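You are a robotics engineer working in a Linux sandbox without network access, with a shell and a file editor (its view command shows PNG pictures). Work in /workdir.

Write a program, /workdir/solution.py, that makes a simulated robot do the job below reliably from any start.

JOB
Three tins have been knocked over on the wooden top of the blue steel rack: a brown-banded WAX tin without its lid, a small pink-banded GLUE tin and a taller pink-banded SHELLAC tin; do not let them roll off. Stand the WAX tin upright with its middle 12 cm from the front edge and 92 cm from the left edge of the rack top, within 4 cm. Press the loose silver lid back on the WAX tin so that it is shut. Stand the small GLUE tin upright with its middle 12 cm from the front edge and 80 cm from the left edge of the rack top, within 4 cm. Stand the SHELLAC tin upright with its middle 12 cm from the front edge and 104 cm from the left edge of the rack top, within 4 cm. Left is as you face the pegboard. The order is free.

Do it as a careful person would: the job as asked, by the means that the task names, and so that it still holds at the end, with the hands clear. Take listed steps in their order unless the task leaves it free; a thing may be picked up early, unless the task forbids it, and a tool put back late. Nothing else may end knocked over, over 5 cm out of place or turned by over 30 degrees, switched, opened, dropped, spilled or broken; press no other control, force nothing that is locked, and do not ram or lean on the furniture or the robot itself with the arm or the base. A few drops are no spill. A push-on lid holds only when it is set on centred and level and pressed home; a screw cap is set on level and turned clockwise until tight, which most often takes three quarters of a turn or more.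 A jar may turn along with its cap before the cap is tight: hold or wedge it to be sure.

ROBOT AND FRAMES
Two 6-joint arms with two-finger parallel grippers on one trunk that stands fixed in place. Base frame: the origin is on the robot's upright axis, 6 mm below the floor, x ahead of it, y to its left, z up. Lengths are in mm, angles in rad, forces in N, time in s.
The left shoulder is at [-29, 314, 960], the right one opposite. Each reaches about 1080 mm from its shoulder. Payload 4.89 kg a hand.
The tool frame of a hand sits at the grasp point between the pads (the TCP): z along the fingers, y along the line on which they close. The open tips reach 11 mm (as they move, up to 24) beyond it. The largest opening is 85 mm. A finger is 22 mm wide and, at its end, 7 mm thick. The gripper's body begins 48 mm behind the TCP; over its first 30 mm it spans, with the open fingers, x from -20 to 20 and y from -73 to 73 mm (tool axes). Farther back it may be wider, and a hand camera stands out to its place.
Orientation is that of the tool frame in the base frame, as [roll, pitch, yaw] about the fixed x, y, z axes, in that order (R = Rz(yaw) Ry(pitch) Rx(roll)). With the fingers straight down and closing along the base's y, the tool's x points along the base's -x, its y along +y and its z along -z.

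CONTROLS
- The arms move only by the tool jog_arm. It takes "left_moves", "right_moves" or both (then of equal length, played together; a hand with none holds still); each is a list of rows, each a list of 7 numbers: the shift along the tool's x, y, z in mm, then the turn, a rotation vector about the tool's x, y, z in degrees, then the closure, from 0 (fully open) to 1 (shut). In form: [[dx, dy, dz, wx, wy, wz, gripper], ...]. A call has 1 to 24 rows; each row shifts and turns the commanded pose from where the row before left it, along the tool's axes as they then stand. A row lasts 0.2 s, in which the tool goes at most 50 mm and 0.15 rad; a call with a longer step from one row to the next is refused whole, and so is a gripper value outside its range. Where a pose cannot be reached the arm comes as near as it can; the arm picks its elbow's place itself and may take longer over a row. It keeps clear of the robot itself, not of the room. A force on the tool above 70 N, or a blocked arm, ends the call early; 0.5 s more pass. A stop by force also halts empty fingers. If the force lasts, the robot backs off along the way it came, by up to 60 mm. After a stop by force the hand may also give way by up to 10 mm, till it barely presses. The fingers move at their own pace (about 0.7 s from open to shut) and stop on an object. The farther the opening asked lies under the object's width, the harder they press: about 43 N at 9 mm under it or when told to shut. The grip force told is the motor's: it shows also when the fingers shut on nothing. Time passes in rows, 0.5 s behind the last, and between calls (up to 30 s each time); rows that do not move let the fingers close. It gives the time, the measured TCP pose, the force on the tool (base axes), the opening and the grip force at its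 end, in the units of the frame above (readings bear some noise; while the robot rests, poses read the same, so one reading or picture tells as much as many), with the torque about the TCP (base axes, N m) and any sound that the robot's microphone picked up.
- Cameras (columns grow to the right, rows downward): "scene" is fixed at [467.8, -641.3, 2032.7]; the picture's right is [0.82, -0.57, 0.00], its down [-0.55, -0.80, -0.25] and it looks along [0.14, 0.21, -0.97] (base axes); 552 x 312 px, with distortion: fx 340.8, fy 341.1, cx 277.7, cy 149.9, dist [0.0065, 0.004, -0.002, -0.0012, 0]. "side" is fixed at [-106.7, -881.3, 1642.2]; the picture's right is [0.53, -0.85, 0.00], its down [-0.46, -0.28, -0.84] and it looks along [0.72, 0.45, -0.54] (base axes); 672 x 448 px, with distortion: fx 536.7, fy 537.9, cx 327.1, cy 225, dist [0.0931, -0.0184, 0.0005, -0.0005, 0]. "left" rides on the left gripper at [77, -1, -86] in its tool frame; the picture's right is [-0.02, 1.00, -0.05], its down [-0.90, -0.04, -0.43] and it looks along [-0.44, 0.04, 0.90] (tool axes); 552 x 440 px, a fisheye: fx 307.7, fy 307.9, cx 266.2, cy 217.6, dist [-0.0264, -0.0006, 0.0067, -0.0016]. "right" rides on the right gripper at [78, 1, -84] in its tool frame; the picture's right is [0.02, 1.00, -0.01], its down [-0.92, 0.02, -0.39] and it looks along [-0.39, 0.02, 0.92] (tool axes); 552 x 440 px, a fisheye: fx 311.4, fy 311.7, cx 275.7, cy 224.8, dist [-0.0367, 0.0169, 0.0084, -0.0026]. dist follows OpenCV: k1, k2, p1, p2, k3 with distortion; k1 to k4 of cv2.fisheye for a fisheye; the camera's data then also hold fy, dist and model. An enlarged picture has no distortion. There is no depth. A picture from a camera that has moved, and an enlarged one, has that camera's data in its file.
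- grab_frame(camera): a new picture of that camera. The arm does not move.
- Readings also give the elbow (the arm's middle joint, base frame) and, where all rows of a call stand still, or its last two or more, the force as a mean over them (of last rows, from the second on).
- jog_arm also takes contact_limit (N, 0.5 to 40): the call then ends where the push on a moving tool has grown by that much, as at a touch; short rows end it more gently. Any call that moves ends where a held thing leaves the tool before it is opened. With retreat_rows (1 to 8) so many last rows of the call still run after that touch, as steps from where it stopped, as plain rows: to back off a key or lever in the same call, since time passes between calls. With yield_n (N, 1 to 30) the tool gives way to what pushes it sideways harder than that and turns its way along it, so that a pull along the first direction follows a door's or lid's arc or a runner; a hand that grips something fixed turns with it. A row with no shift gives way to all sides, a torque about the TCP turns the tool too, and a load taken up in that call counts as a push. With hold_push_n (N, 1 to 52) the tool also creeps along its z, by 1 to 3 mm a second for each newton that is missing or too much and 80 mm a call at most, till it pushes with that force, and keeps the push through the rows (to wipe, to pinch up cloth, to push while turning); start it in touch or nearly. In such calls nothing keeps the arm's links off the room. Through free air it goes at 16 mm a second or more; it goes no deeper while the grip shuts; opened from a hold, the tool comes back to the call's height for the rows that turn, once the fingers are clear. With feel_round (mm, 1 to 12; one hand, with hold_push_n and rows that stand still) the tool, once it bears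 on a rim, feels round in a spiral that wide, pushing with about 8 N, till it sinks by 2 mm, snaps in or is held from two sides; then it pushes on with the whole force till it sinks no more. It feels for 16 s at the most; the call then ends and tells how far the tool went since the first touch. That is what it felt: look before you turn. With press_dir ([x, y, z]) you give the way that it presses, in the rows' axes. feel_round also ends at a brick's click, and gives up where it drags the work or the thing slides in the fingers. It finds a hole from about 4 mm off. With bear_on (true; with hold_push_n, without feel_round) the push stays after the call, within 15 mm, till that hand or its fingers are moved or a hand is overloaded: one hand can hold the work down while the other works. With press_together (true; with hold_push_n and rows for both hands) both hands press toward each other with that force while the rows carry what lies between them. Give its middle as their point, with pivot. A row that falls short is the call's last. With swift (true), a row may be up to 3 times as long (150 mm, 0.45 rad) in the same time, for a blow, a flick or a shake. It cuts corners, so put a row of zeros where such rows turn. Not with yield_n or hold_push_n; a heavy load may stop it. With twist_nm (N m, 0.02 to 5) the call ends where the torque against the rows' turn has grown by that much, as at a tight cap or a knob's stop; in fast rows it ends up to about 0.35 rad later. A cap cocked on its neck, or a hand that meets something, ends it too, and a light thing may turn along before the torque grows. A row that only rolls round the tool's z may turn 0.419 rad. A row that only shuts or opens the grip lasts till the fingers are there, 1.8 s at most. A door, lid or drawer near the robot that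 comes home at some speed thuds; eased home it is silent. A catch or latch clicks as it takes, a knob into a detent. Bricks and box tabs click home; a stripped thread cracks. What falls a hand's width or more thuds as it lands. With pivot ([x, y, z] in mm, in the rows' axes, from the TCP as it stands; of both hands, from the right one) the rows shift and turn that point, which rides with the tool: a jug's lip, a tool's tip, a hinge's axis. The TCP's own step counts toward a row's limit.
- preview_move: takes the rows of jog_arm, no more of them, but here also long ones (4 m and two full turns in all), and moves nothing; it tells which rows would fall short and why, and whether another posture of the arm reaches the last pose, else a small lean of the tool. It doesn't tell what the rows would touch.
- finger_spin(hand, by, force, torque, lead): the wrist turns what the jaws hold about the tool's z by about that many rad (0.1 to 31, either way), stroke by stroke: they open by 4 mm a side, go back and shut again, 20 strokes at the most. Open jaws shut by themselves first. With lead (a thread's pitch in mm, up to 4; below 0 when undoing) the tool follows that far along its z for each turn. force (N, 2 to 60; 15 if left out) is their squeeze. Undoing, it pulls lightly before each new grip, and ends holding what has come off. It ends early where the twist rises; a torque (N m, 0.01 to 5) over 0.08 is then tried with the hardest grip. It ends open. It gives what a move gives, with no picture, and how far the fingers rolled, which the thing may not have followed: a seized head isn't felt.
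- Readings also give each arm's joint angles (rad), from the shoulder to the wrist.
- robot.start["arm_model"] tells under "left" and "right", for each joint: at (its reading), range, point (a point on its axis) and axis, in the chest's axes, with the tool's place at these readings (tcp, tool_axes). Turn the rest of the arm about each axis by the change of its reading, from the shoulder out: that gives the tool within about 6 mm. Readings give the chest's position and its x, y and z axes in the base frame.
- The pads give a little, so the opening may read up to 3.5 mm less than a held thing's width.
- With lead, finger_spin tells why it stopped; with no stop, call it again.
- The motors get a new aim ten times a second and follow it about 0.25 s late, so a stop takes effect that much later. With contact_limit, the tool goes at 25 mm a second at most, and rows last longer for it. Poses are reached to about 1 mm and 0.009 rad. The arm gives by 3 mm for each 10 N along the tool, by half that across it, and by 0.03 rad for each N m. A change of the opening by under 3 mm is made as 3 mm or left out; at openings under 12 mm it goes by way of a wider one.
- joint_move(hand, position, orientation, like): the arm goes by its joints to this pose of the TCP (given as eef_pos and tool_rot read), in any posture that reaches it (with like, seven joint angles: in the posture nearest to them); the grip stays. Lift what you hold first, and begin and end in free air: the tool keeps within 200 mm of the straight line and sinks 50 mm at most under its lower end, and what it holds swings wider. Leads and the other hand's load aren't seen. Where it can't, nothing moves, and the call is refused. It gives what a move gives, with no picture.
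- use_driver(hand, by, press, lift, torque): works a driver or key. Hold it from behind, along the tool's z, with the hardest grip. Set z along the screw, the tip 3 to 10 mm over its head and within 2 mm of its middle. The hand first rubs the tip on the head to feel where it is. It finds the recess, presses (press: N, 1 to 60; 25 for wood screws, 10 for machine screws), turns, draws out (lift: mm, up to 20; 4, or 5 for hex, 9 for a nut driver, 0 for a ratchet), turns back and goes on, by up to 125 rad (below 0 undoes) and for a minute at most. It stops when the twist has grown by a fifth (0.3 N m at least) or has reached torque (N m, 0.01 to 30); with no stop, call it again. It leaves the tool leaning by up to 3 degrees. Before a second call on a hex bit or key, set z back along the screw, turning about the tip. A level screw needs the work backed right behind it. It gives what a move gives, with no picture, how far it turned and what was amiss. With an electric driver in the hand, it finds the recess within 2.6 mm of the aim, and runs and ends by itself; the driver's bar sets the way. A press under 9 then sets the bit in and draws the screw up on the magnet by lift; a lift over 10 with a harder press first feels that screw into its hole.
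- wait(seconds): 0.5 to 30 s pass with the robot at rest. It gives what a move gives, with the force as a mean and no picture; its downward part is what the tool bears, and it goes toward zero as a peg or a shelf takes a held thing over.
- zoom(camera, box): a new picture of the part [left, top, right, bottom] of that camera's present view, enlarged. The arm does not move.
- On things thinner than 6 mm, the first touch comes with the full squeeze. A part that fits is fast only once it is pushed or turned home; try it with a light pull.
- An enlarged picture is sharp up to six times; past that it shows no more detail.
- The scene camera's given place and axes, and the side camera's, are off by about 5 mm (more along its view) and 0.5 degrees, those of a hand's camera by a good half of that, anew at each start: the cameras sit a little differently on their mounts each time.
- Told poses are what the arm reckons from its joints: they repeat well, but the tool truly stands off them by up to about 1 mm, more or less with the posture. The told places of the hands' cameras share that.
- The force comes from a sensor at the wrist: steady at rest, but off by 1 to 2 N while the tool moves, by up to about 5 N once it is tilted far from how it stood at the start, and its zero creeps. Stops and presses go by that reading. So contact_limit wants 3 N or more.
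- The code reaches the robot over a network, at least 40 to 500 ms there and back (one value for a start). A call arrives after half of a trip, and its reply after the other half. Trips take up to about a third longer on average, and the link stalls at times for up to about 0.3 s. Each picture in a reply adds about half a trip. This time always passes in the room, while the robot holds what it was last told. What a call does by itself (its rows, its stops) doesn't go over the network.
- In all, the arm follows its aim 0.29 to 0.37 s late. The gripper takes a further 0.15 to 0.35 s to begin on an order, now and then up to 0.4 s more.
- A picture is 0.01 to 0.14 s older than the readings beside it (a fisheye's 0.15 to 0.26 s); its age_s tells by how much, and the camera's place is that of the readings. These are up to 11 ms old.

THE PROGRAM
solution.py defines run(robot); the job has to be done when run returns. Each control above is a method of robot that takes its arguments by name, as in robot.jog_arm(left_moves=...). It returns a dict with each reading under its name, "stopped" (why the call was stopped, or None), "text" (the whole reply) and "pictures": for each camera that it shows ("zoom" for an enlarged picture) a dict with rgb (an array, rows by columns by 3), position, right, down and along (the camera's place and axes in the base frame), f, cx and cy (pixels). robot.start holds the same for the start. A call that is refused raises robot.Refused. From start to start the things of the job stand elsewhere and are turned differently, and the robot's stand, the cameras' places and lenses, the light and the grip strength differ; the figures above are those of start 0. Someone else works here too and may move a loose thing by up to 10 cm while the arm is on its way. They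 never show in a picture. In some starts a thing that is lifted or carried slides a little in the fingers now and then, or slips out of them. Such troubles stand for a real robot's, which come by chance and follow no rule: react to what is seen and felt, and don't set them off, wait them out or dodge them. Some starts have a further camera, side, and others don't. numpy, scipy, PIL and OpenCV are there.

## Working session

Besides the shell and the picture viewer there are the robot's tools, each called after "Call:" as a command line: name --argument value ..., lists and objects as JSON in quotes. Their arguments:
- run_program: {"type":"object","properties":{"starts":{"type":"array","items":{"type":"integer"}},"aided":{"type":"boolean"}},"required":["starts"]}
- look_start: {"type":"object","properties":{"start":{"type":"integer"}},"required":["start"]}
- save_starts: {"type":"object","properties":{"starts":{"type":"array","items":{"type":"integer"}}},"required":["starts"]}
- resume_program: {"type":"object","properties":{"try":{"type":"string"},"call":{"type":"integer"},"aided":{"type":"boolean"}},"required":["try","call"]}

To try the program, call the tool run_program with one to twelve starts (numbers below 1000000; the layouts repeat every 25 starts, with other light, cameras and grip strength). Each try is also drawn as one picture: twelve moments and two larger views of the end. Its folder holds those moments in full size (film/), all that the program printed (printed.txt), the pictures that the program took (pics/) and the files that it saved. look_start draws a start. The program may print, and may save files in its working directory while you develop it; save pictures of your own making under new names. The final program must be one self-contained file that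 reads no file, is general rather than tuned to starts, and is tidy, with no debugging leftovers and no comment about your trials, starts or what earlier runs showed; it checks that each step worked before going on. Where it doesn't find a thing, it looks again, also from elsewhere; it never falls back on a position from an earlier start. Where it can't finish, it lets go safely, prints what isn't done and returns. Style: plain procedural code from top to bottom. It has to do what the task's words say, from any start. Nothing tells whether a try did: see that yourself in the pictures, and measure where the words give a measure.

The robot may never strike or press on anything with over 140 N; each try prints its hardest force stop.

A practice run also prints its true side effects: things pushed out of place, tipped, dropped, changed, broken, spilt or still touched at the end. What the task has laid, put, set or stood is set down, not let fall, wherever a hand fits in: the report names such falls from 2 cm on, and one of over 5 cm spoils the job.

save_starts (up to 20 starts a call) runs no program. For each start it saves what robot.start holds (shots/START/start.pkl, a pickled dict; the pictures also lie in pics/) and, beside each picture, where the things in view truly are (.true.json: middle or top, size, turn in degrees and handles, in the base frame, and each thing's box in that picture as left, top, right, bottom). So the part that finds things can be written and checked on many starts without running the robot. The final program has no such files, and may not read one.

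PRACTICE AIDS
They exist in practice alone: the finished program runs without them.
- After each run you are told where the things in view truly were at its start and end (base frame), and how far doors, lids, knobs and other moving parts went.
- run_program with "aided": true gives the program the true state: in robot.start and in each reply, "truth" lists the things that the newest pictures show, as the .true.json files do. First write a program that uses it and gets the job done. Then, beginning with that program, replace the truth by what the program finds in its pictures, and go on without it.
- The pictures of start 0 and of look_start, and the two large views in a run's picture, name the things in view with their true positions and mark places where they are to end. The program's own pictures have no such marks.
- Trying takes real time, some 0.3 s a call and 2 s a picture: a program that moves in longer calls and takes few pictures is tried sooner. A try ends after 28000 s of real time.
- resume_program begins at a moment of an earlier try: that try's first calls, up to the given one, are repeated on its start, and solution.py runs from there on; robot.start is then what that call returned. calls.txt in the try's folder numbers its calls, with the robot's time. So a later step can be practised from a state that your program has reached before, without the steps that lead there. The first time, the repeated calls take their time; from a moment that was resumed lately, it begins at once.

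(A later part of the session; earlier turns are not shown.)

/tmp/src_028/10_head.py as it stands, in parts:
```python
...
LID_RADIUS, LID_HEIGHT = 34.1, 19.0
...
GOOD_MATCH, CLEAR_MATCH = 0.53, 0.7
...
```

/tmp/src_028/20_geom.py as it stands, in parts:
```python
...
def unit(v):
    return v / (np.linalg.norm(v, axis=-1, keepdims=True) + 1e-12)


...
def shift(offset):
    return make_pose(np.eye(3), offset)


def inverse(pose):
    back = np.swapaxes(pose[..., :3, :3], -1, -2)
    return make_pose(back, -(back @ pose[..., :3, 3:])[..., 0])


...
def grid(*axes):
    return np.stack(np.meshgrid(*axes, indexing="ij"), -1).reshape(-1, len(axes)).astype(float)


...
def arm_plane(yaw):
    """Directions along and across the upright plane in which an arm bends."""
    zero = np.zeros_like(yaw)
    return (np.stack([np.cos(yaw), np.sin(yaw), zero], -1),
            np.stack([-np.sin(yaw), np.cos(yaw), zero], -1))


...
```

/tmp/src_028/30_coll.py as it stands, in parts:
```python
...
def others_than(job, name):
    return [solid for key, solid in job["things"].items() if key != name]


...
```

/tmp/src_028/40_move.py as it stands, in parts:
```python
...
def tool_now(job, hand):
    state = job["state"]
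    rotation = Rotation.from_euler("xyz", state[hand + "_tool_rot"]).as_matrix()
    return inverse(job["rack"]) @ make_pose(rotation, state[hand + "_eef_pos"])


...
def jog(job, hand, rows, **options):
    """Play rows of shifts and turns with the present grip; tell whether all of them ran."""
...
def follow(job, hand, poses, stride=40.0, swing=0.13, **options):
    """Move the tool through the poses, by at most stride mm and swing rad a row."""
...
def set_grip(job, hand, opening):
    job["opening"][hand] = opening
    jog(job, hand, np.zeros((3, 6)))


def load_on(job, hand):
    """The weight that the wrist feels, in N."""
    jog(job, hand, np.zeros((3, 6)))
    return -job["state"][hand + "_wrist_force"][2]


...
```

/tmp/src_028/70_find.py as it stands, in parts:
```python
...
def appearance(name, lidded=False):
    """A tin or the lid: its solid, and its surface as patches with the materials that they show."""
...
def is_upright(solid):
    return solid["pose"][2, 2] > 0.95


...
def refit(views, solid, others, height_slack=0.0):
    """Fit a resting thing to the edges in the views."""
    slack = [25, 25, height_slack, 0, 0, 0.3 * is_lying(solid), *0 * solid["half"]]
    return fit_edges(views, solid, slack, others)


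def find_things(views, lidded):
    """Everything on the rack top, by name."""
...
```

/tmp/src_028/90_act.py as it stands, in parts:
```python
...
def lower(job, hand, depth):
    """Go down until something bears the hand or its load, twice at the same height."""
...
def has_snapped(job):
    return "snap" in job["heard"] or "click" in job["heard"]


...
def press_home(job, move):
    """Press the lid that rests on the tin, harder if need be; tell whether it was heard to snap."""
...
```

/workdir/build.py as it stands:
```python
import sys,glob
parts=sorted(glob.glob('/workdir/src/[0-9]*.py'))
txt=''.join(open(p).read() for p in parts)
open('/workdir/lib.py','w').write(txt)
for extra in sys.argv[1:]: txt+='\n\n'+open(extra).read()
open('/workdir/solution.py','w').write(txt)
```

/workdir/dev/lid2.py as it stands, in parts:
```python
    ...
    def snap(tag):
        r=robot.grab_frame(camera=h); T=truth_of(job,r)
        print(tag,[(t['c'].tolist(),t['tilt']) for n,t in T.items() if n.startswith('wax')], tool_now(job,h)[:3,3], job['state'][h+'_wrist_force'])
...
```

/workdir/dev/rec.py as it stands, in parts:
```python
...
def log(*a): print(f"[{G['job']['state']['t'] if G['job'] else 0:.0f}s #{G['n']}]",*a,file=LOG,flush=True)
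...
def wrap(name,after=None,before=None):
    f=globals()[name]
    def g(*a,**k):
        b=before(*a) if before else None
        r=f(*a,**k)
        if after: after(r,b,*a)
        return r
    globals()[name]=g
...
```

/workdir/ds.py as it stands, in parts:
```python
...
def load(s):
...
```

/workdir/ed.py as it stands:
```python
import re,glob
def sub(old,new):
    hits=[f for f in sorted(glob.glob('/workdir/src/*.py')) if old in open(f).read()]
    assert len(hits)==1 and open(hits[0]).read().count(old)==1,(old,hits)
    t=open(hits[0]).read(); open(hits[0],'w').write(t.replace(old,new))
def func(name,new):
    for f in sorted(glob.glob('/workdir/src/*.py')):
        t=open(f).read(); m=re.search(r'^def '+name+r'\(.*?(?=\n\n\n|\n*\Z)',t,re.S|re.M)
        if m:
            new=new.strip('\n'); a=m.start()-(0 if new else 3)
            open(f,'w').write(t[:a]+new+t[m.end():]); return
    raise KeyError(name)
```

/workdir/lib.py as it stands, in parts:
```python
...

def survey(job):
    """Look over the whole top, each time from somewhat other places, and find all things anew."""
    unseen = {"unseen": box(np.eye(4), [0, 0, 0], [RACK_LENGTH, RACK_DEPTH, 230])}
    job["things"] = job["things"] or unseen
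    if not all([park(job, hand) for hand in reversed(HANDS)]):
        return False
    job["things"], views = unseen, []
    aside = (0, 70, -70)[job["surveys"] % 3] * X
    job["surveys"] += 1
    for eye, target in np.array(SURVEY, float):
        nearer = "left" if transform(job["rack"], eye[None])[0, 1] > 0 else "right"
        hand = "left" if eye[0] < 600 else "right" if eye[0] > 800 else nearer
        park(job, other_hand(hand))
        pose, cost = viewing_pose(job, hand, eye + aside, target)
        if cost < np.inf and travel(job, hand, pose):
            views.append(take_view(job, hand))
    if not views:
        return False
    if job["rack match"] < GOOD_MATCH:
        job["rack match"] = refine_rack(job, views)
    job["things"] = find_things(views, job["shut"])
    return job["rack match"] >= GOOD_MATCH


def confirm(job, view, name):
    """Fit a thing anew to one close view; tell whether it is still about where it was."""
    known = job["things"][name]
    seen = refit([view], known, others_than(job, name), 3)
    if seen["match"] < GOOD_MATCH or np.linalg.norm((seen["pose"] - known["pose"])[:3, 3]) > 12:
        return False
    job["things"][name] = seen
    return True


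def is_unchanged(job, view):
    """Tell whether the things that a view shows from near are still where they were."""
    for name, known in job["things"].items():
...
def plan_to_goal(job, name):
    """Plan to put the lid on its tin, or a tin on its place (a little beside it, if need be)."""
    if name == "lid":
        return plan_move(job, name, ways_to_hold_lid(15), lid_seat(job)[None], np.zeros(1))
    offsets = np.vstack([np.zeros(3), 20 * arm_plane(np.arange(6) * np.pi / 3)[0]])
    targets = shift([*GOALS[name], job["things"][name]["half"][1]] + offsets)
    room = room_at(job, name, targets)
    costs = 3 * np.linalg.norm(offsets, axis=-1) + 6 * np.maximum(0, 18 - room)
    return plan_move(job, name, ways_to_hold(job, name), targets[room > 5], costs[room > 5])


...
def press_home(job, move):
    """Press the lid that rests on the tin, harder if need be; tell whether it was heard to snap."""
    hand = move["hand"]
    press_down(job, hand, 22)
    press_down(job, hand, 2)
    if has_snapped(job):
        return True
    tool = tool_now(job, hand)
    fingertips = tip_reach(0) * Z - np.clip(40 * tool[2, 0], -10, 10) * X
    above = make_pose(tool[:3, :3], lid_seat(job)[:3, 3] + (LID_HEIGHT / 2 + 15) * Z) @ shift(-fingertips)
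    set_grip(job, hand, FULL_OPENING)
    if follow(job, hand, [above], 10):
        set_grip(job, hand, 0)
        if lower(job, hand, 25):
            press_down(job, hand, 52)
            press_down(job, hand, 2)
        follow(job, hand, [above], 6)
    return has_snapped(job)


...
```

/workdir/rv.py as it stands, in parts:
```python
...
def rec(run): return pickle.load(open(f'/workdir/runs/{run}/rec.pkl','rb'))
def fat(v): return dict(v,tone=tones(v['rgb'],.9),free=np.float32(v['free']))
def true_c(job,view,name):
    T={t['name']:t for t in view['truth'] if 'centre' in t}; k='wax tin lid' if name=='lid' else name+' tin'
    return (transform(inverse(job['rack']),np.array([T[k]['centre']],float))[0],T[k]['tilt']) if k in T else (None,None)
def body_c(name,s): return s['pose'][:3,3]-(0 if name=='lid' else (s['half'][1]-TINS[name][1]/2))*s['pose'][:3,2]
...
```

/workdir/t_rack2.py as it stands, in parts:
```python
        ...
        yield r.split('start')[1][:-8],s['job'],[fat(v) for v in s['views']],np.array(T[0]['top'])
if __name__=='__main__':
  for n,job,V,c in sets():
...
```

```bash
cd /workdir && sed -n 186,216p runs/028_start502/calls.txt | tr '\n' ';'; grep -h -B3 -A3 "HEARD jog_arm snap" runs/024_start30[345]/log.txt | sed 's/  */ /g' | cut -c1-120; grep -c "press 52" runs/02[0-4]*/log.txt | grep -v ":0"
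```

```text
186 396.7 s jog_arm;187 396.9 s grab_frame;188 397.2 s grab_frame;189 398.5 s jog_arm;190 398.7 s grab_frame;191 400.0 s jog_arm;192 400.1 s grab_frame;193 401.4 s jog_arm;194 401.6 s grab_frame;195 403.3 s jog_arm;196 406.5 s jog_arm;197 407.9 s jog_arm;198 410.7 s jog_arm;199 413.5 s jog_arm;200 415.3 s jog_arm;201 417.1 s jog_arm;202 419.5 s jog_arm;203 422.3 s jog_arm;204 423.7 s jog_arm;205 426.5 s jog_arm;206 429.3 s jog_arm;207 430.8 s jog_arm;208 433.2 s jog_arm;209 435.6 s jog_arm;210 437.0 s jog_arm;211 441.8 s jog_arm;212 444.4 s jog_arm;213 444.5 s grab_frame;214 447.8 s jog_arm;215 448.0 s grab_frame;216 450.4 s jog_arm;[260s #125] press 2 [0.0, 0.3, 1.1] [801.9, 98.5, 964.2] 67.6
[269s #128] shut 0.0 31.4 [-0.4, -0.2, 0.4]
[273s #130] lowered 12.9 of 25.0 0.0
[273s #131] HEARD jog_arm snap
[273s #131] press 52 [-11.1, -7.3, 51.1] [807.7, 102.1, 984.6] 0.0
[276s #132] press 2 [-0.3, -0.1, 1.5] [807.8, 102.1, 985.0] 0.0
[287s #137] confirm wax True 0.87 moved [ 0.5 -0.4 -1.3] err [ 1.6 -1.1 -1. ] tilt 0.0/0
--
[234s #121] in hand lid True 0.99 x1 [-0. 0. 0.] 0.0° err [-0.3 -1.3 -0.5] tilt 0.1/1 [918 120 151] 
[234s #121] confirm wax True 0.89 moved [ 0.1 -0.1 0. ] err [-0.2 -0.2 -1. ] tilt 0.0/0
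[238s #123] lowered 17.4 of 33.0 67.9
[238s #124] HEARD jog_arm snap
[238s #124] press 22 [-6.0, -3.7, 21.4] [847.9, 133.1, 950.6] 67.9
[241s #125] press 2 [-1.8, 0.7, 2.3] [847.1, 132.7, 950.2] 67.9
[250s #129] confirm wax True 0.92 moved [-0.9 1.6 0.1] err [-0.5 -0.7 -0.9] tilt 0.0/0
--
[252s #122] in hand lid True 1.00 x1 [ 0.2 -0. -0.2] 0.1° err [ 0. -0.5 -1.6] tilt 0.5/1 [919 117 152] 
[252s #122] confirm wax True 0.89 moved [-0. 0.1 0.1] err [ 0.4 -0.9 -0. ] tilt 0.0/0
[257s #124] lowered 18.9 of 33.0 68.0
[257s #125] HEARD jog_arm snap
[257s #125] press 22 [-5.4, 1.3, 20.7] [854.0, 136.5, 950.3] 68.0
[260s #126] press 2 [-0.3, 1.2, 2.7] [854.3, 136.4, 950.5] 68.0
[268s #130] confirm wax True 0.91 moved [ 0.4 1. -1. ] err [ 0.8 0.1 -1. ] tilt 0.0/0
runs/020_start203/log.txt:1
runs/020_start207/log.txt:1
runs/020_start208/log.txt:1
runs/020_start209/log.txt:1
runs/020_start210/log.txt:1
runs/020_start211/log.txt:1
runs/021_start212/log.txt:1
runs/021_start218/log.txt:1
runs/021_start221/log.txt:1
runs/022_start212/log.txt:1
runs/024_start212/log.txt:1
runs/024_start303/log.txt:1
runs/024_start309/log.txt:1
```

```bash
cd /workdir && cat > dev/lid502.py <<'E'
def run(robot):
    class Spy:
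        def __getattr__(s,n):
            def f(**k):
                o=getattr(robot,n)(**k)
                if n=='grab_frame': print([(t['name'],t.get('centre'),t.get('tilt')) for t in o['truth'] if 'wax' in t['name']])
                else: print(k.get('hold_push_n') or k.get('contact_limit') or '',o['right_eef_pos'],o['right_wrist_force'],o['right_moment'],o['right_opening'],o.get('heard') or '')
                return o
            return f
    job={"robot":Spy(),"state":robot.start,"rack":np.eye(4),"opening":{"right":0},"heard":"","things":{}}; h='right'
    job['things']['wax']=dict(appearance('wax')[0],pose=shift([844,136,869.3]))
    print(np.round(tool_now(job,h),2)); job['robot'].grab_frame(camera=h)
    lower(job,h,33); job['robot'].grab_frame(camera=h)
    print(press_home(job,{'hand':h})); set_grip(job,h,85); job['robot'].grab_frame(camera=h)
E
python build.py dev/lid502.py
```

```text
(no output)
```

Call:
resume_program --try "028_start502" --call 194 --aided true

```text
start 502: the program ran to its end; ended at 433 s after 16 calls; force stops 0; side effects: none; picture: runs/030_start502/film.png
truly, at the start (base frame, mm): wax tin middle [771.0, 309.0, 842.0], turned -118.0 degrees; steel rack top top [832.0, 233.0, 809.0], turned -45.0 degrees; glue tin middle [627.0, 294.0, 846.0], turned -45.0 degrees; shellac tin middle [995.0, -28.0, 863.0], turned -45.0 degrees; chalk paint tin lid middle [708.0, 508.0, 1136.0], turned 24.0 degrees; chalk paint tin lid middle [619.0, 596.0, 1136.0], turned -68.0 degrees; chalk paint tin lid middle [783.0, 438.0, 1136.0], turned -11.0 degrees; chalk paint tin middle [708.0, 508.0, 1073.0], turned 24.0 degrees; chalk paint tin middle [619.0, 596.0, 1073.0], turned -68.0 degrees; chalk paint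 tin middle [783.0, 438.0, 1073.0], turned -11.0 degrees; glue tin lid middle [627.0, 294.0, 889.0], turned -45.0 degrees; oil tin middle [841.0, 403.0, 1317.0], turned -19.0 degrees; oil tin lid middle [841.0, 403.0, 1369.0], turned -19.0 degrees; chalk paint tin lid middle [865.0, 371.0, 1136.0], turned 24.0 degrees; wicks box middle [576.0, 420.0, 851.0], turned -69.0 degrees; chalk paint tin middle [865.0, 371.0, 1073.0], turned 24.0 degrees
truly, at the end (base frame, mm): wax tin middle [844.0, 137.0, 869.0], turned -20.0 degrees; steel rack top top [832.0, 233.0, 809.0], turned -45.0 degrees; glue tin middle [759.0, 220.0, 846.0], turned -116.0 degrees; shellac tin middle [929.0, 52.0, 863.0], turned 25.0 degrees; wax tin lid middle [846.0, 139.0, 939.0], turned -56.0 degrees; shellac tin lid middle [929.0, 52.0, 926.0], turned 25.0 degrees; glue tin lid middle [759.0, 220.0, 889.0], turned -116.0 degrees; chalk paint tin middle [927.0, 291.0, 1073.0], turned -36.0 degrees; chalk paint tin middle [1040.0, 178.0, 1073.0], turned -12.0 degrees; chalk paint tin lid middle [927.0, 291.0, 1136.0], turned -36.0 degrees; chalk paint tin lid middle [1040.0, 178.0, 1136.0], turned -12.0 degrees; chalk paint tin middle [865.0, 371.0, 1073.0], turned 24.0 degrees; chalk paint tin middle [1108.0, 116.0, 1073.0], turned 13.0 degrees; chalk paint tin lid middle [865.0, 371.0, 1136.0], turned 24.0 degrees; chalk paint tin lid middle [1108.0, 116.0, 1136.0], turned 13.0 degrees; beeswax candle middle [1106.0, 13.0, 878.0], turned 28.0 degrees
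truly, parts that move: white pail bail turns from 0 (shut) to 236 (open) degrees: -0 at the start, -0 to -0 on the way, -0 at the end
[[-4.900e-01 -8.200e-01  2.900e-01  8.420e+02]
 [-7.100e-01  5.700e-01  4.200e-01  1.346e+02]
 [-5.100e-01  0.000e+00 -8.600e-01  9.716e+02]
 [ 0.000e+00  0.000e+00  0.000e+00  1.000e+00]]
[('wax tin', [844.0, 137.0, 869.0], 0), ('wax tin lid', [845.0, 138.0, 958.0], 1), ('beeswax candle', [1106.0, 13.0, 878.0], 0)]
4 [842.0, 134.4, 954.7] [0.3, 1.2, 2.1] [-0.22, 0.13, -0.09] 67.2 
4 [841.8, 134.3, 954.6] [0.1, 1.2, 2.4] [-0.25, 0.14, -0.1] 67.2 
[('wax tin', [844.0, 137.0, 869.0], 0), ('wax tin lid', [845.0, 138.0, 941.0], 0), ('beeswax candle', [1106.0, 13.0, 878.0], 0), ('beeswax candle', [1047.0, -90.0, 853.0], 0)]
22 [844.0, 136.6, 952.7] [-4.8, -2.4, 21.7] [-0.14, 0.14, -0.14] 67.2 
2 [842.6, 135.0, 952.8] [0.3, 1.7, 1.6] [-0.19, 0.06, -0.11] 67.2 
 [842.6, 135.0, 952.8] [0.1, 1.3, 0.7] [-0.2, 0.09, -0.11] 85.1 
 [841.6, 132.9, 988.3] [0.2, 0.9, 0.8] [-0.15, 0.1, -0.1] 85.1 
 [841.5, 132.9, 988.4] [0.1, 0.8, 0.7] [-0.14, 0.09, -0.1] 0.0 
4 [841.4, 132.6, 974.5] [0.1, 1.2, 1.8] [-0.21, 0.12, -0.09] 0.0 
4 [841.4, 132.5, 974.5] [-0.2, 1.1, 1.8] [-0.2, 0.08, -0.11] 0.0 
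52 [844.2, 136.6, 975.0] [-8.5, -6.3, 50.5] [-0.24, 0.2, -0.13] 0.0 
2 [842.3, 133.1, 974.7] [0.4, 1.7, 3.2] [-0.19, 0.07, -0.12] 0.0 
 [841.7, 133.2, 987.4] [-0.3, 1.2, 0.4] [-0.16, 0.01, -0.14] 0.0 
False
 [841.8, 133.2, 987.4] [-0.1, 1.3, 0.5] [-0.18, 0.05, -0.14] 85.1 
[('wax tin', [844.0, 137.0, 869.0], 0), ('wax tin lid', [846.0, 139.0, 939.0], 0), ('beeswax candle', [1106.0, 13.0, 878.0], 0)]
```

```bash
cd /workdir && cat > dev/lid502b.py <<'E'
def press_down(job, hand, force):
    start, tare = tool_now(job, hand), load_on(job, hand)
    way = np.zeros(3)
    for _ in range(14):
        drift = (tool_now(job, hand) - start)[:3, 3]
        if tare + job["state"][hand + "_wrist_force"][2] > force or drift[2] < -6:
            break
        step = np.array([-drift[0], -drift[1], -1.5]) @ start[:3, :3]
        way += step
        jog(job, hand, [[*step, 0, 0, 0], *np.zeros((2, 6))])
    jog(job, hand, [[*-way / 6, 0, 0, 0]] * 6)
def press_home(job,move):
    press_down(job,'right',50); job['robot'].grab_frame(camera='right'); return has_snapped(job)
E
python build.py dev/lid502.py dev/lid502b.py
```

```text
(no output)
```

Call:
resume_program --try "028_start502" --call 194 --aided true

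```text
start 502: the program ran to its end; ended at 432 s after 23 calls; force stops 0; side effects: the hand isn't clear of tin; picture: runs/031_start502/film.png
truly, at the start (base frame, mm): wax tin middle [771.0, 309.0, 842.0], turned -118.0 degrees; steel rack top top [832.0, 233.0, 809.0], turned -45.0 degrees; glue tin middle [627.0, 294.0, 846.0], turned -45.0 degrees; shellac tin middle [995.0, -28.0, 863.0], turned -45.0 degrees; chalk paint tin lid middle [708.0, 508.0, 1136.0], turned 24.0 degrees; chalk paint tin lid middle [619.0, 596.0, 1136.0], turned -68.0 degrees; chalk paint tin lid middle [783.0, 438.0, 1136.0], turned -11.0 degrees; chalk paint tin middle [708.0, 508.0, 1073.0], turned 24.0 degrees; chalk paint tin middle [619.0, 596.0, 1073.0], turned -68.0 degrees; chalk paint tin middle [783.0, 438.0, 1073.0], turned -11.0 degrees; glue tin lid middle [627.0, 294.0, 889.0], turned -45.0 degrees; oil tin middle [841.0, 403.0, 1317.0], turned -19.0 degrees; oil tin lid middle [841.0, 403.0, 1369.0], turned -19.0 degrees; chalk paint tin lid middle [865.0, 371.0, 1136.0], turned 24.0 degrees; wicks box middle [576.0, 420.0, 851.0], turned -69.0 degrees; chalk paint tin middle [865.0, 371.0, 1073.0], turned 24.0 degrees
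truly, at the end (base frame, mm): wax tin middle [845.0, 137.0, 869.0], turned -15.0 degrees; steel rack top top [832.0, 233.0, 809.0], turned -45.0 degrees; glue tin middle [759.0, 220.0, 846.0], turned -116.0 degrees; shellac tin middle [929.0, 52.0, 863.0], turned 25.0 degrees; wax tin lid middle [845.0, 137.0, 940.0], turned -50.0 degrees; shellac tin lid middle [929.0, 52.0, 926.0], turned 25.0 degrees; glue tin lid middle [759.0, 220.0, 889.0], turned -116.0 degrees; chalk paint tin middle [927.0, 291.0, 1073.0], turned -36.0 degrees; chalk paint tin middle [1040.0, 178.0, 1073.0], turned -12.0 degrees; chalk paint tin lid middle [927.0, 291.0, 1136.0], turned -36.0 degrees; chalk paint tin middle [865.0, 371.0, 1073.0], turned 24.0 degrees; chalk paint tin lid middle [1040.0, 178.0, 1136.0], turned -12.0 degrees; chalk paint tin middle [1108.0, 116.0, 1073.0], turned 13.0 degrees; beeswax candle middle [1106.0, 13.0, 878.0], turned 28.0 degrees; chalk paint tin lid middle [865.0, 371.0, 1136.0], turned 24.0 degrees; beeswax candle middle [1047.0, -90.0, 853.0], turned -3.0 degrees
[[-4.900e-01 -8.200e-01  2.900e-01  8.419e+02]
 [-7.100e-01  5.700e-01  4.200e-01  1.344e+02]
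 [-5.100e-01  0.000e+00 -8.600e-01  9.716e+02]
 [ 0.000e+00  0.000e+00  0.000e+00  1.000e+00]]
[('wax tin', [844.0, 137.0, 869.0], 0), ('wax tin lid', [845.0, 138.0, 958.0], 1), ('beeswax candle', [1106.0, 13.0, 878.0], 0)]
4 [841.6, 134.5, 954.8] [-0.1, 1.2, 1.9] [-0.22, 0.1, -0.1] 67.2 
4 [841.5, 134.4, 954.8] [0.1, 1.0, 2.0] [-0.2, 0.12, -0.09] 67.2 
[('wax tin', [844.0, 137.0, 869.0], 0), ('wax tin lid', [845.0, 138.0, 941.0], 0), ('beeswax candle', [1106.0, 13.0, 878.0], 0), ('beeswax candle', [1047.0, -90.0, 853.0], 0)]
 [841.5, 134.4, 954.8] [0.1, 1.0, 1.4] [-0.19, 0.1, -0.09] 67.2 
 [841.4, 134.3, 954.6] [0.5, 1.1, 4.1] [-0.21, 0.15, -0.07] 67.2 
 [841.4, 134.2, 954.5] [0.0, 1.1, 5.6] [-0.15, 0.06, -0.11] 67.2 
 [841.8, 134.4, 954.5] [-1.5, -0.3, 7.6] [-0.21, 0.11, -0.11] 67.2 
 [841.7, 134.1, 954.4] [-0.9, 0.8, 9.9] [-0.17, 0.08, -0.13] 67.2 
 [841.6, 134.4, 954.4] [-1.2, -1.2, 11.7] [-0.22, 0.12, -0.12] 67.2 
 [841.5, 133.8, 953.5] [-1.1, -2.4, 13.1] [-0.13, 0.16, -0.11] 67.2 snap
 [841.5, 133.8, 953.5] [-1.2, -2.4, 14.8] [-0.13, 0.18, -0.11] 67.2 
 [841.8, 134.2, 953.6] [-2.8, -3.6, 17.9] [-0.2, 0.24, -0.09] 67.2 
 [841.6, 133.9, 953.5] [0.1, -4.0, 18.8] [-0.16, 0.19, -0.13] 67.2 
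 [841.7, 134.2, 953.4] [-1.8, -4.8, 21.9] [-0.15, 0.14, -0.16] 67.2 
 [842.6, 134.5, 951.9] [2.6, -3.5, 22.2] [-0.2, 0.08, -0.23] 66.9 
 [842.4, 135.3, 950.4] [5.6, -0.2, 22.1] [-0.08, 0.11, -0.21] 66.4 
 [840.9, 135.5, 949.7] [5.2, 2.2, 21.7] [-0.02, 0.04, -0.24] 65.9 
 [841.2, 135.5, 949.0] [6.4, 3.9, 23.6] [-0.05, 0.06, -0.19] 65.9 
 [842.2, 134.3, 952.4] [0.4, 1.1, -3.5] [-0.21, 0.14, -0.09] 65.9 
[('wax tin', [845.0, 138.0, 873.0], 1), ('wax tin lid', [846.0, 138.0, 944.0], 1), ('beeswax candle', [1106.0, 13.0, 878.0], 0), ('beeswax candle', [1047.0, -90.0, 853.0], 0)]
True
 [842.3, 133.9, 953.1] [0.3, 1.7, 0.6] [-0.23, 0.1, -0.12] 85.1 
[('wax tin', [845.0, 137.0, 869.0], 0), ('wax tin lid', [845.0, 137.0, 940.0], 0), ('beeswax candle', [1106.0, 13.0, 878.0], 0), ('beeswax candle', [1047.0, -90.0, 853.0], 0)]
```

```bash
cd /workdir && export OMP_NUM_THREADS=1 OPENBLAS_NUM_THREADS=1 && python - <<'E'
from ed import *
func('press_down','''
def press_down(job, hand, force):
    """Press down in steps, steering against drift, till the lid snaps or bears the force; then ease off."""
    tare = load_on(job, hand)
    start, way, drift = tool_now(job, hand), np.zeros(3), np.zeros(3)
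    for _ in range(24):
        step = -drift * (X + Y) - 2.5 * Z
        jog(job, hand, [[*step @ start[:3, :3], 0, 0, 0], *np.zeros((2, 6))])
        way, drift = way + step, (tool_now(job, hand) - start)[:3, 3]
        if has_snapped(job) or tare + job["state"][hand + "_wrist_force"][2] > force or drift[2] < -3.5:
            break
    jog(job, hand, [[*(drift - way) @ start[:3, :3] / 8, 0, 0, 0]] * 8)
''')
sub('''    press_down(job, hand, 22)
    press_down(job, hand, 2)
''','''    press_down(job, hand, 16)
''')
sub('''            press_down(job, hand, 52)
            press_down(job, hand, 2)
''','''            press_down(job, hand, 48)
''')
sub('''"""Press the lid that rests on the tin, harder if need be; tell whether it was heard to snap."""''','''"""Press the lid onto the tin, if need be harder with shut fingers; tell whether it was heard to snap."""''')
sub('''    job["things"] = find_things(views, job["shut"])
''','''    job["things"] = find_things(views, job["shut"])
    if not job["shut"] and not {"wax", "lid"} <= set(job["things"]):
        job["things"] = find_lid_on_tin(views, job["things"])
''')
sub('''def survey(job):''','''def find_lid_on_tin(views, found):
    """The things with the lid lying loose on the WAX tin, if that fits the views better than those found."""
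    things = find_things(views, True)
    wax = things.get("wax")
    if not wax or not is_upright(wax) or "wax" in found and found["wax"]["match"] > wax["match"]:
        return found
    things["lid"] = dict(wax, **appearance("lid")[0])
    wax.update(appearance("wax")[0], pose=shift(-LID_HEIGHT / 2 * Z) @ wax["pose"])
    things["lid"]["pose"] = lid_seat(things)
    return things


def survey(job):''')
func('lid_seat','''
def lid_seat(things):
    wax = things["wax"]
    return shift(wax["pose"][:3, 3] + (wax["half"][1] + LID_HEIGHT / 2) * Z)
''')
E
sed -i 's/lid_seat(job)/lid_seat(job["things"])/g' src/*.py && python build.py && cat > q.py <<'E'
from rv import *
for r in sorted(glob.glob('runs/024*/rec.pkl')):
    S=pickle.load(open(r,'rb'))['surveys']; o=r[14:17]
    for s in (S[-1],S[0]):
        V=[fat(v) for v in s['views']]; a=find_things(V,False); b=find_lid_on_tin(V,a)
        o+=f" | open:{a['wax']['match'] if 'wax' in a else 0:.2f} lid {np.int32(a['lid']['pose'][:3,3]) if 'lid' in a else None} -> "+('same' if b is a else f"{b['wax']['match']:.2f} {np.int32(b['lid']['pose'][:3,3])}")
    print(o)
E
timeout 570 python q.py
cat > dev/lidmiss.py <<'E'
_cl=centre_lid
def centre_lid(job,move):
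    r=_cl(job,move)
    if not G.get('missed'):
        G['missed']=1; follow(job,move['hand'],[shift([3.5,3.5,0])@tool_now(job,move['hand'])],3)
    return r
wrap('press_down',lambda r,b,job,h,f:log('  pressed',f,(tool_now(job,h)-b[0])[:3,3],'calls',G['n']-b[1],job['state'][h+'_wrist_force']),lambda job,h,f:(tool_now(job,h),G['n']))
E
python build.py dev/rec.py dev/lidmiss.py
```

```text
(no output)
```

Call:
run_program --starts '[303,305,207,218]' --aided true

```text
start 303: the program ran to its end; ended at 542 s after 266 calls; force stops 0; side effects: none; picture: runs/032_start303/film.png
truly, at the start (base frame, mm): wax tin middle [620.0, 349.0, 971.0], turned -44.0 degrees; steel rack top top [791.0, 201.0, 819.0], turned -46.0 degrees; glue tin middle [555.0, 296.0, 947.0], turned 140.0 degrees; shellac tin middle [1053.0, -174.0, 873.0], turned -46.0 degrees; chalk paint tin lid middle [583.0, 573.0, 1145.0], turned -52.0 degrees; chalk paint tin lid middle [678.0, 490.0, 1145.0], turned -30.0 degrees; chalk paint tin middle [583.0, 573.0, 1082.0], turned -52.0 degrees; glue tin lid middle [555.0, 296.0, 990.0], turned 140.0 degrees; chalk paint tin middle [678.0, 490.0, 1082.0], turned -30.0 degrees; chalk paint tin lid middle [749.0, 418.0, 1145.0], turned 27.0 degrees; oil tin middle [800.0, 357.0, 1326.0], turned -67.0 degrees; chalk paint tin middle [749.0, 418.0, 1082.0], turned 27.0 degrees; oil tin lid middle [800.0, 357.0, 1379.0], turned -67.0 degrees; narrow paint brush middle [476.0, 764.0, 1309.0], turned -46.0 degrees; chalk paint tin lid middle [815.0, 336.0, 1145.0], turned -71.0 degrees; wicks box middle [529.0, 374.0, 865.0], turned -44.0 degrees
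truly, at the end (base frame, mm): wax tin middle [802.0, 100.0, 879.0], turned -79.0 degrees; steel rack top top [791.0, 201.0, 819.0], turned -46.0 degrees; glue tin middle [718.0, 188.0, 855.0], turned 122.0 degrees; shellac tin middle [886.0, 15.0, 873.0], turned -38.0 degrees; chalk paint tin lid middle [583.0, 573.0, 1145.0], turned -52.0 degrees; chalk paint tin lid middle [678.0, 490.0, 1145.0], turned -30.0 degrees; chalk paint tin middle [583.0, 573.0, 1082.0], turned -52.0 degrees; chalk paint tin middle [678.0, 490.0, 1082.0], turned -30.0 degrees; chalk paint tin lid middle [749.0, 418.0, 1145.0], turned 27.0 degrees
sR wR gR lR! lR surveys 4

start 305: the program ran to its end; ended at 563 s after 268 calls; force stops 0; side effects: none; picture: runs/032_start305/film.png
truly, at the start (base frame, mm): wax tin middle [708.0, 357.0, 958.0], turned -49.0 degrees; steel rack top top [845.0, 234.0, 806.0], turned -43.0 degrees; glue tin middle [640.0, 294.0, 935.0], turned -66.0 degrees; shellac tin middle [1024.0, -28.0, 860.0], turned -43.0 degrees; chalk paint tin lid middle [632.0, 589.0, 1132.0], turned 47.0 degrees; chalk paint tin lid middle [700.0, 518.0, 1132.0], turned -56.0 degrees; chalk paint tin middle [632.0, 589.0, 1069.0], turned 47.0 degrees; chalk paint tin middle [700.0, 518.0, 1069.0], turned -56.0 degrees; glue tin lid middle [640.0, 294.0, 977.0], turned -66.0 degrees; chalk paint tin lid middle [781.0, 440.0, 1132.0], turned -8.0 degrees; narrow paint brush middle [496.0, 777.0, 1296.0], turned -43.0 degrees; chalk paint tin middle [781.0, 440.0, 1069.0], turned -8.0 degrees; oil tin middle [844.0, 390.0, 1313.0], turned -64.0 degrees; oil tin lid middle [844.0, 390.0, 1366.0], turned -64.0 degrees
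truly, at the end (base frame, mm): wax tin middle [858.0, 138.0, 866.0], turned -60.0 degrees; steel rack top top [845.0, 234.0, 806.0], turned -43.0 degrees; glue tin middle [770.0, 220.0, 842.0], turned -58.0 degrees; shellac tin middle [946.0, 55.0, 860.0], turned -48.0 degrees; chalk paint tin lid middle [632.0, 589.0, 1132.0], turned 47.0 degrees; chalk paint tin lid middle [700.0, 518.0, 1132.0], turned -56.0 degrees; chalk paint tin middle [632.0, 589.0, 1069.0], turned 47.0 degrees
truly, parts that move: white pail bail turns from 0 (shut) to 236 (open) degrees: -0 at the start, -0 to -0 on the way, -0 at the end
wL gL sR lL! noplan lL surveys 5

start 207: the program ran to its end; ended at 922 s after 479 calls; force stops 0; side effects: none; picture: runs/032_start207/film.png
truly, at the start (base frame, mm): wax tin middle [719.0, -128.0, 963.0], turned -88.0 degrees; steel rack top top [757.0, -322.0, 817.0], turned -83.0 degrees; glue tin middle [634.0, -141.0, 940.0], turned -144.0 degrees; shellac tin middle [744.0, -833.0, 871.0], turned -83.0 degrees; glue tin lid middle [634.0, -141.0, 982.0], turned -144.0 degrees
truly, at the end (base frame, mm): wax tin middle [707.0, -405.0, 877.0], turned -118.0 degrees; steel rack top top [757.0, -322.0, 817.0], turned -83.0 degrees; glue tin middle [692.0, -283.0, 853.0], turned -162.0 degrees; shellac tin middle [718.0, -521.0, 871.0], turned -71.0 degrees
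sR wR gR lR! lR! lR! lR! lR surveys 10

start 218: the program ran to its end; ended at 547 s after 266 calls; force stops 0; side effects: none; picture: runs/032_start218/film.png
truly, at the start (base frame, mm): wax tin middle [707.0, 274.0, 957.0], turned -47.0 degrees; steel rack top top [847.0, 146.0, 813.0], turned -47.0 degrees; glue tin middle [599.0, 193.0, 843.0], turned -43.0 degrees; shellac tin middle [1067.0, -117.0, 867.0], turned -47.0 degrees
truly, at the end (base frame, mm): wax tin middle [853.0, 49.0, 873.0], turned -68.0 degrees; steel rack top top [847.0, 146.0, 813.0], turned -47.0 degrees; glue tin middle [768.0, 139.0, 849.0], turned 109.0 degrees; shellac tin middle [936.0, -40.0, 867.0], turned -20.0 degrees; chalk paint tin lid middle [658.0, 526.0, 1139.0], turned 4.0 degrees; chalk paint tin lid middle [721.0, 444.0, 1139.0], turned -65.0 degrees; chalk paint tin middle [658.0, 526.0, 1076.0], turned 4.0 degrees; narrow paint brush middle [540.0, 715.0, 1303.0], turned -47.0 degrees; chalk paint tin middle [721.0, 444.0, 1076.0], turned -65.0 degrees
sR wR gR lR! lR surveys 4
```

```bash
cd /workdir && for d in runs/032_*; do echo == $d; sed -n '/MOVE lid/,$p' $d/log.txt | grep -v "confirm.*True\|in hand.*True\|shut " | sed 's/  */ /g' | cut -c1-125 | head -24; done
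```

```text
== runs/032_start207
[239s #111] MOVE lid right cost 162 lean 0 z12 85.0 [857 49 8] -> [923 120 130]
[292s #145] lowered 19.0 of 33.0 67.2
[300s #151] pressed 16 [-0. 0.5 -0.3] calls 6 [0.8, -0.7, 1.0]
[310s #156] lowered 12.4 of 25.0 0.0
[326s #168] pressed 48 [0.1 0.5 0. ] calls 12 [1.2, -0.3, 1.0]
[328s #169] FAILED press_home
[334s #172] => False
[355s #186] SURVEY shel[1042 118 64]0.86 glue[803 120 41]0.85 lid[929 124 129]0.91 c c c cart[564 128 41]0.86 rack 0.90
[355s #186] SURVEY shel[1042 118 64]0.87 wax[926 122 69]0.78 glue[803 121 41]0.87 c c c cart[564 128 41]0.85 rack 0.90
[355s #186] MOVE lid right cost 66 lean 0 z12 85.0 [926 122 130] -> [926 122 130]
[430s #221] lowered 20.6 of 33.0 66.7
[439s #227] pressed 16 [-0. -0.3 -0.4] calls 6 [0.2, -0.2, 1.2]
[448s #232] lowered 11.9 of 25.0 0.0
[465s #244] pressed 48 [-0.1 -0.3 0. ] calls 12 [0.7, 0.2, 0.5]
[466s #245] FAILED press_home
[472s #248] => False
[493s #262] SURVEY shel[1043 118 64]0.79 glue[803 119 42]0.85 lid[911 133 5]0.60 c c c cart[564 128 41]0.89 rack 0.90
[493s #262] SURVEY wax[926 121 71]0.85 shel[1043 118 64]0.86 glue[803 119 42]0.85 c c c cart[564 128 41]0.89 rack 0.90
[493s #262] MOVE lid right cost 66 lean 0 z12 85.0 [926 121 131] -> [926 121 131]
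[564s #295] lowered 20.8 of 33.0 66.7
[573s #301] pressed 16 [ 0.1 0.4 -0.1] calls 6 [0.1, -0.1, 0.5]
[582s #306] lowered 13.7 of 25.0 0.0
[598s #318] pressed 48 [-0.2 -0.4 0. ] calls 12 [1.1, -0.5, 0.4]
[600s #319] FAILED press_home
== runs/032_start218
[239s #111] MOVE lid right cost 182 lean 15 z15 85.0 [852 49 8] -> [921 120 131]
[299s #145] lowered 20.7 of 33.0 67.1
[310s #152] pressed 16 [ 0.1 0.1 -0.3] calls 7 [0.3, 0.1, 0.2]
[320s #157] lowered 13.6 of 25.0 0.0
[343s #172] pressed 48 [-0.4 0.3 0. ] calls 15 [0.8, -0.1, 0.5]
[345s #173] FAILED press_home
[351s #176] => False
[377s #190] SURVEY shel[1043 118 62]0.88 glue[797 118 41]0.80 wax[922 119 78]INV0.71 c c c cart[589 144 39]0.94 rack 0.83
[377s #190] SURVEY shel[1043 118 62]0.88 wax[921 119 70]0.85 glue[797 118 41]0.81 c c c cart[589 144 39]0.94 rack 0.83
[377s #190] MOVE lid right cost 90 lean 15 z15 85.0 [921 119 131] -> [921 119 131]
[455s #225] lowered 19.2 of 33.0 67.1
[466s #232] pressed 16 [0.5 0.9 0.2] calls 7 [-0.4, 0.8, 0.9]
[477s #237] lowered 12.0 of 25.0 0.0
[487s #245] HEARD jog_arm snap
[491s #246] pressed 48 [-0.1 -0. -0.9] calls 9 [1.5, 0.6, 0.6]
[499s #251] => True
[524s #265] SURVEY wax[921 118 71]0.92 shel[1043 118 63]0.86 glue[797 117 44]0.85 c c c cart[590 143 40]0.86 rack 0.83
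== runs/032_start303
[239s #111] MOVE lid right cost 174 lean 15 z15 85.0 [851 48 10] -> [920 119 131]
[298s #147] lowered 20.2 of 33.0 66.9
[309s #154] pressed 16 [-0. 0.4 -0.3] calls 7 [0.2, -0.2, 0.9]
[319s #159] lowered 14.0 of 25.0 0.0
[341s #174] pressed 48 [-0.1 -0.4 0. ] calls 15 [-0.4, -0.4, 1.5]
[343s #175] FAILED press_home
[349s #178] => False
[375s #192] SURVEY shel[1042 118 66]0.82 glue[800 119 41]0.72 lid[926 121 129]0.85 c c c cart[535 112 45]0.80 rack 0.94
[375s #192] SURVEY shel[1042 118 66]0.83 wax[923 119 72]0.70 glue[800 119 41]0.72 c c c cart[535 112 45]0.80 rack 0.94
[375s #192] MOVE lid right cost 90 lean 15 z15 85.0 [923 119 132] -> [923 119 132]
[451s #225] lowered 19.8 of 33.0 67.3
[461s #232] pressed 16 [ 0.1 0.3 -0.3] calls 7 [-0.1, -0.2, 3.2]
[472s #237] lowered 13.1 of 25.0 0.0
[482s #245] HEARD jog_arm snap
[486s #246] pressed 48 [-0.2 0.2 -1.3] calls 9 [0.2, -0.2, 3.0]
[494s #251] => True
[521s #265] SURVEY wax[922 117 73]0.88 shel[1042 118 66]0.85 glue[802 117 44]0.86 c c c cart[536 109 45]0.91 rack 0.94
== runs/032_start305
[238s #115] MOVE lid left cost 189 lean 15 z15 85.0 [853 48 11] -> [919 120 131]
[298s #150] lowered 19.8 of 33.0 66.9
[306s #156] pressed 16 [ 0.4 -0.1 -0.2] calls 6 [0.1, -0.2, 0.9]
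[316s #161] lowered 14.3 of 25.0 0.0
[336s #175] pressed 48 [ 0.7 0.5 -0.2] calls 14 [0.6, -0.7, 2.7]
[337s #176] FAILED press_home
[343s #179] => False
[370s #193] SURVEY shel[1039 117 64]0.86 glue[798 117 47]0.82 wax[1687 58 38]L-830.67 lid[913 130 11]0.68 c c c cart[570 133 
[370s #193] NO PLAN ['wax', 'lid']
[415s #207] SURVEY shel[1041 118 63]0.79 glue[798 117 47]0.84 c c c cart[570 132 47]0.91 rack 0.92
[415s #207] SURVEY wax[920 119 73]0.81 shel[1041 118 63]0.88 glue[798 117 47]0.84 c c c cart[570 132 47]0.91 rack 0.92
[415s #207] MOVE lid left cost 90 lean 15 z15 85.0 [920 119 133] -> [920 119 133]
[497s #242] lowered 19.9 of 33.0 68.0
[503s #248] HEARD jog_arm snap
[507s #249] pressed 16 [ 0.3 0.3 -1.7] calls 7 [0.4, -0.9, 0.3]
[512s #253] => True
[539s #267] SURVEY wax[919 118 73]0.89 shel[1040 117 65]0.86 glue[798 117 45]0.84 c c c cart[569 132 47]0.93 rack 0.92
```

```bash
cd /workdir && export OMP_NUM_THREADS=1 OPENBLAS_NUM_THREADS=1 && python build.py && cat > t_lid.py <<'E'
from rv import *
import os
def collect():
    C=[]
    for r in sorted(glob.glob('runs/0[23]*/rec.pkl')):
        L=[c for c in pickle.load(open(r,'rb'))['inhand'] if c['move']['name']=='lid']
        for c,d in zip(L,L[1:]+[None]):
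            if d is None or d['view']['n']-c['view']['n']>8: C.append((r.split('/')[1].replace('_start',':'),c))
    return C
if __name__=='__main__':
  C=collect(); pickle.dump(C,open('/tmp/lids.pkl','wb')); A={}
  for n,c in C:
    job,m=c['job'],c['move']; T=tool_now(job,m['hand']); y=unit(T[:3,1]*[1,1,0]); x=np.cross(y,-Z)
    l,lt=true_c(job,c['view'],'lid'); w,_=true_c(job,c['view'],'wax')
    if l is None or w is None: continue
    a=round(np.degrees(np.arcsin(-T[2,0]))/15)*15; el=(T@inverse(m['hold']))[:3,3]-l; ew=job['things']['wax']['pose'][:3,3]-w
    A.setdefault(a,[]).append([(l-w)@x,(l-w)@y,el@x,el[2],ew@x,ew[2]])
    if n.startswith('032') or np.linalg.norm((l-w)[:2])>1.9: print(n,a,np.array(A[a][-1]),lt)
  for a in A: print('lean',a,len(A[a]),'mean',np.mean(A[a],0),'sd',np.std(A[a],0))
E
python t_lid.py; sed -n '/#262. MOVE lid/,/#295/p' runs/032_start207/log.txt | sed 's/  */ /g' | cut -c1-125 | tail -12
```

```text
020:204 30 [-1.7  1.1  0.9 -0.7 -0.9 -0.7] 0
021:217 15 [ 2.2  0.2 -0.4 -1.   1.8  0.8] 1
032:207 0 [-0.1 -1.   0.3 -0.7 -0.  -1.7] 0
032:207 0 [-4.   1.4 -0.2 -1.6 -4.1 -1. ] 0
032:207 0 [-4.9 -2.3  0.1 -1.8 -4.7 -0.7] 0
032:207 0 [-4.9 -2.3  0.2 -1.3 -4.9  0.2] 0
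032:207 0 [-0.5 -0.8  0.9 -1.   0.1 -2.1] 1
032:218 15 [ 1.4 -0.3 -1.4 -0.9 -0.3  0.5] 1
032:218 15 [-0.8 -0.6 -0.6 -1.4 -0.8 -0.1] 1
032:303 15 [ 0.8 -0.6 -0.3 -2.   0.  -0.7] 1
032:303 15 [ 1.  -0.3 -0.1 -2.1  0.7  0.5] 0
032:305 15 [-0.8  0.5  0.8 -0.5  0.3 -0.7] 1
032:305 15 [ 0.8  0.6  0.3 -1.7  1.3  0.6] 1
lean 0 24 mean [-0.5 -0.7  0.4 -1.2 -0.3 -0.6] sd [1.6 0.7 0.4 0.5 1.7 0.9]
lean 15 24 mean [ 0.1 -0.2 -0.  -1.2  0.3 -0. ] sd [1.  0.5 0.7 0.6 0.7 0.6]
lean 30 4 mean [-1.3  0.3  0.8 -0.6 -0.2 -1. ] sd [0.3 0.6 0.3 0.1 0.4 0.3]
[532s #270] confirm lid True 0.97 moved [-0.1 0.4 -0.5] err [ 0.8 -0.6 -2.7] tilt 0.0/0
[534s #272] confirm lid True 0.97 moved [-0.1 0.2 -0.1] err [ 0.7 -0.4 -2.8] tilt 0.0/0
[541s #275] shut 66.7 42.7 [0.8, -0.3, 2.5]
[546s #279] in hand lid True 0.92 x1 [-0.4 0. 0.9] 0.0° err [ 0.6 -0.6 -1.7] tilt 0.2/0 [925 123 131] 
[549s #282] in hand lid True 0.94 x1 [-0.1 0. 0. ] 0.1° err [ 0.4 0.1 -1.5] tilt 0.1/0 [924 121 137] 
[552s #285] in hand lid True 0.94 x1 [-0.1 -0.1 0.2] 0.1° err [ 0.7 -0.1 -1. ] tilt 0.1/0 [924 122 143] 
[555s #288] in hand lid True 0.95 x1 [ 0.1 0.1 -0.2] 0.1° err [ 0.3 -0.2 -0.9] tilt 0.5/1 [926 120 148] 
[556s #290] in hand lid True 0.96 x1 [-0. -0. 0.1] 0.1° err [ 0.3 -0.1 -0.9] tilt 0.5/1 [926 120 148] 
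[556s #290] confirm wax True 0.68 moved [-0.1 0.8 -0.1] err [ 5.5 0.8 -0.7] tilt 0.0/0
[558s #292] in hand lid True 0.93 x1 [ 0.1 0.1 -0.1] 0.1° err [ 0.3 -0.4 -1.9] tilt 0.1/0 [926 121 151] 
[558s #292] confirm wax True 0.65 moved [ 0. -0.1 -0.1] err [ 5.5 0.8 -0.8] tilt 0.0/0
[564s #295] lowered 20.8 of 33.0 66.7
```

```bash
cd /workdir && export OMP_NUM_THREADS=1 OPENBLAS_NUM_THREADS=1 && python - <<'E'
from ed import *
func('confirm','''
def confirm(job, view, name):
    """Fit a thing anew to one close view; tell whether it is still about where it was."""
    known = job["things"][name]
    poses = shift(grid((0, -4, 4), (0, -4, 4), [0])) @ known["pose"]
    fits = [refit([view], dict(known, pose=pose), others_than(job, name), 3) for pose in poses]
    seen = max(fits, key=lambda fit: fit["match"] + 0.03 * (fit is fits[0]))
    if seen["match"] < GOOD_MATCH or np.linalg.norm((seen["pose"] - known["pose"])[:3, 3]) > 12:
        return False
    job["things"][name] = seen
    return True
''')
sub('''    if not job["shut"] and not {"wax", "lid"} <= set(job["things"]):''','''    if not job["shut"] and "lid" in job["failures"]:''')
E
python build.py; cat > q.py <<'E'
from rv import *
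R=[];rg=np.random.default_rng(0)
for n,c in pickle.load(open('/tmp/lids.pkl','rb')):
    job,m=c['job'],c['move']; w,_=true_c(job,c['view'],'wax')
    if w is None: continue
    v=fat(c['view']); job['things']['lid']['pose']=tool_now(job,m['hand'])@inverse(m['hold']); P=job['things']['wax']['pose']
    for k in range(3):
        s=job['things']['wax']=dict(appearance('wax')[0],pose=P if k==0 else shift(w+5*arm_plane(np.array(rg.uniform(0,7)))[0]))
        a=refit([v],s,others_than(job,'wax'),3); confirm(job,v,'wax')
        R.append([np.linalg.norm((x['pose'][:3,3]-w)[:2]) for x in (a,job['things']['wax'])])
print('under lid',len(R),np.percentile(R,[50,90,98,100],axis=0).T,flush=True); R=[]
for r in sorted(glob.glob('runs/024*/rec.pkl')):
    for c in pickle.load(open(r,'rb'))['confirm']:
        job,n=c['job'],c['name']; w,_=true_c(job,c['view'],n)
        if w is None or not c['ok']: continue
        v=fat(c['view']); a=refit([v],job['things'][n],others_than(job,n),3); assert confirm(job,v,n)
        R.append([np.linalg.norm((body_c(n,x)-w)[:2]) for x in (a,job['things'][n])])
print('all',len(R),np.percentile(R,[50,90,98,100],axis=0).T)
E
cat > q2.py <<'E'
from rv import *
for r,k in (('024_start212',1),('024_start213',1),('024_start311',1),('022_start213',1),('024_start304',0),('032_start305',1)):
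    V=[fat(v) for v in rec(r)['surveys'][k]['views']]; a=find_things(V,False); b=find_things(V,True)
    print(r,[round(t['wax']['match'],2) if 'wax' in t else 0 for t in (a,b)],flush=True)
E
timeout 500 python q2.py > /tmp/q2.txt & timeout 500 python q.py; wait; cat /tmp/q2.txt
```

```text
under lid 156 [[1.2 4.4 6.5 7.8]
 [1.1 1.6 2.  2.1]]
all 233 [[1.  2.  2.7 3.1]
 [1.  1.9 2.7 3.1]]
024_start212 [np.float64(0.92), 0]
024_start213 [np.float64(0.87), 0]
024_start311 [np.float64(0.87), 0]
022_start213 [np.float64(0.89), 0]
024_start304 [np.float64(0.83), 0]
032_start305 [np.float64(0.67), np.float64(0.75)]
```

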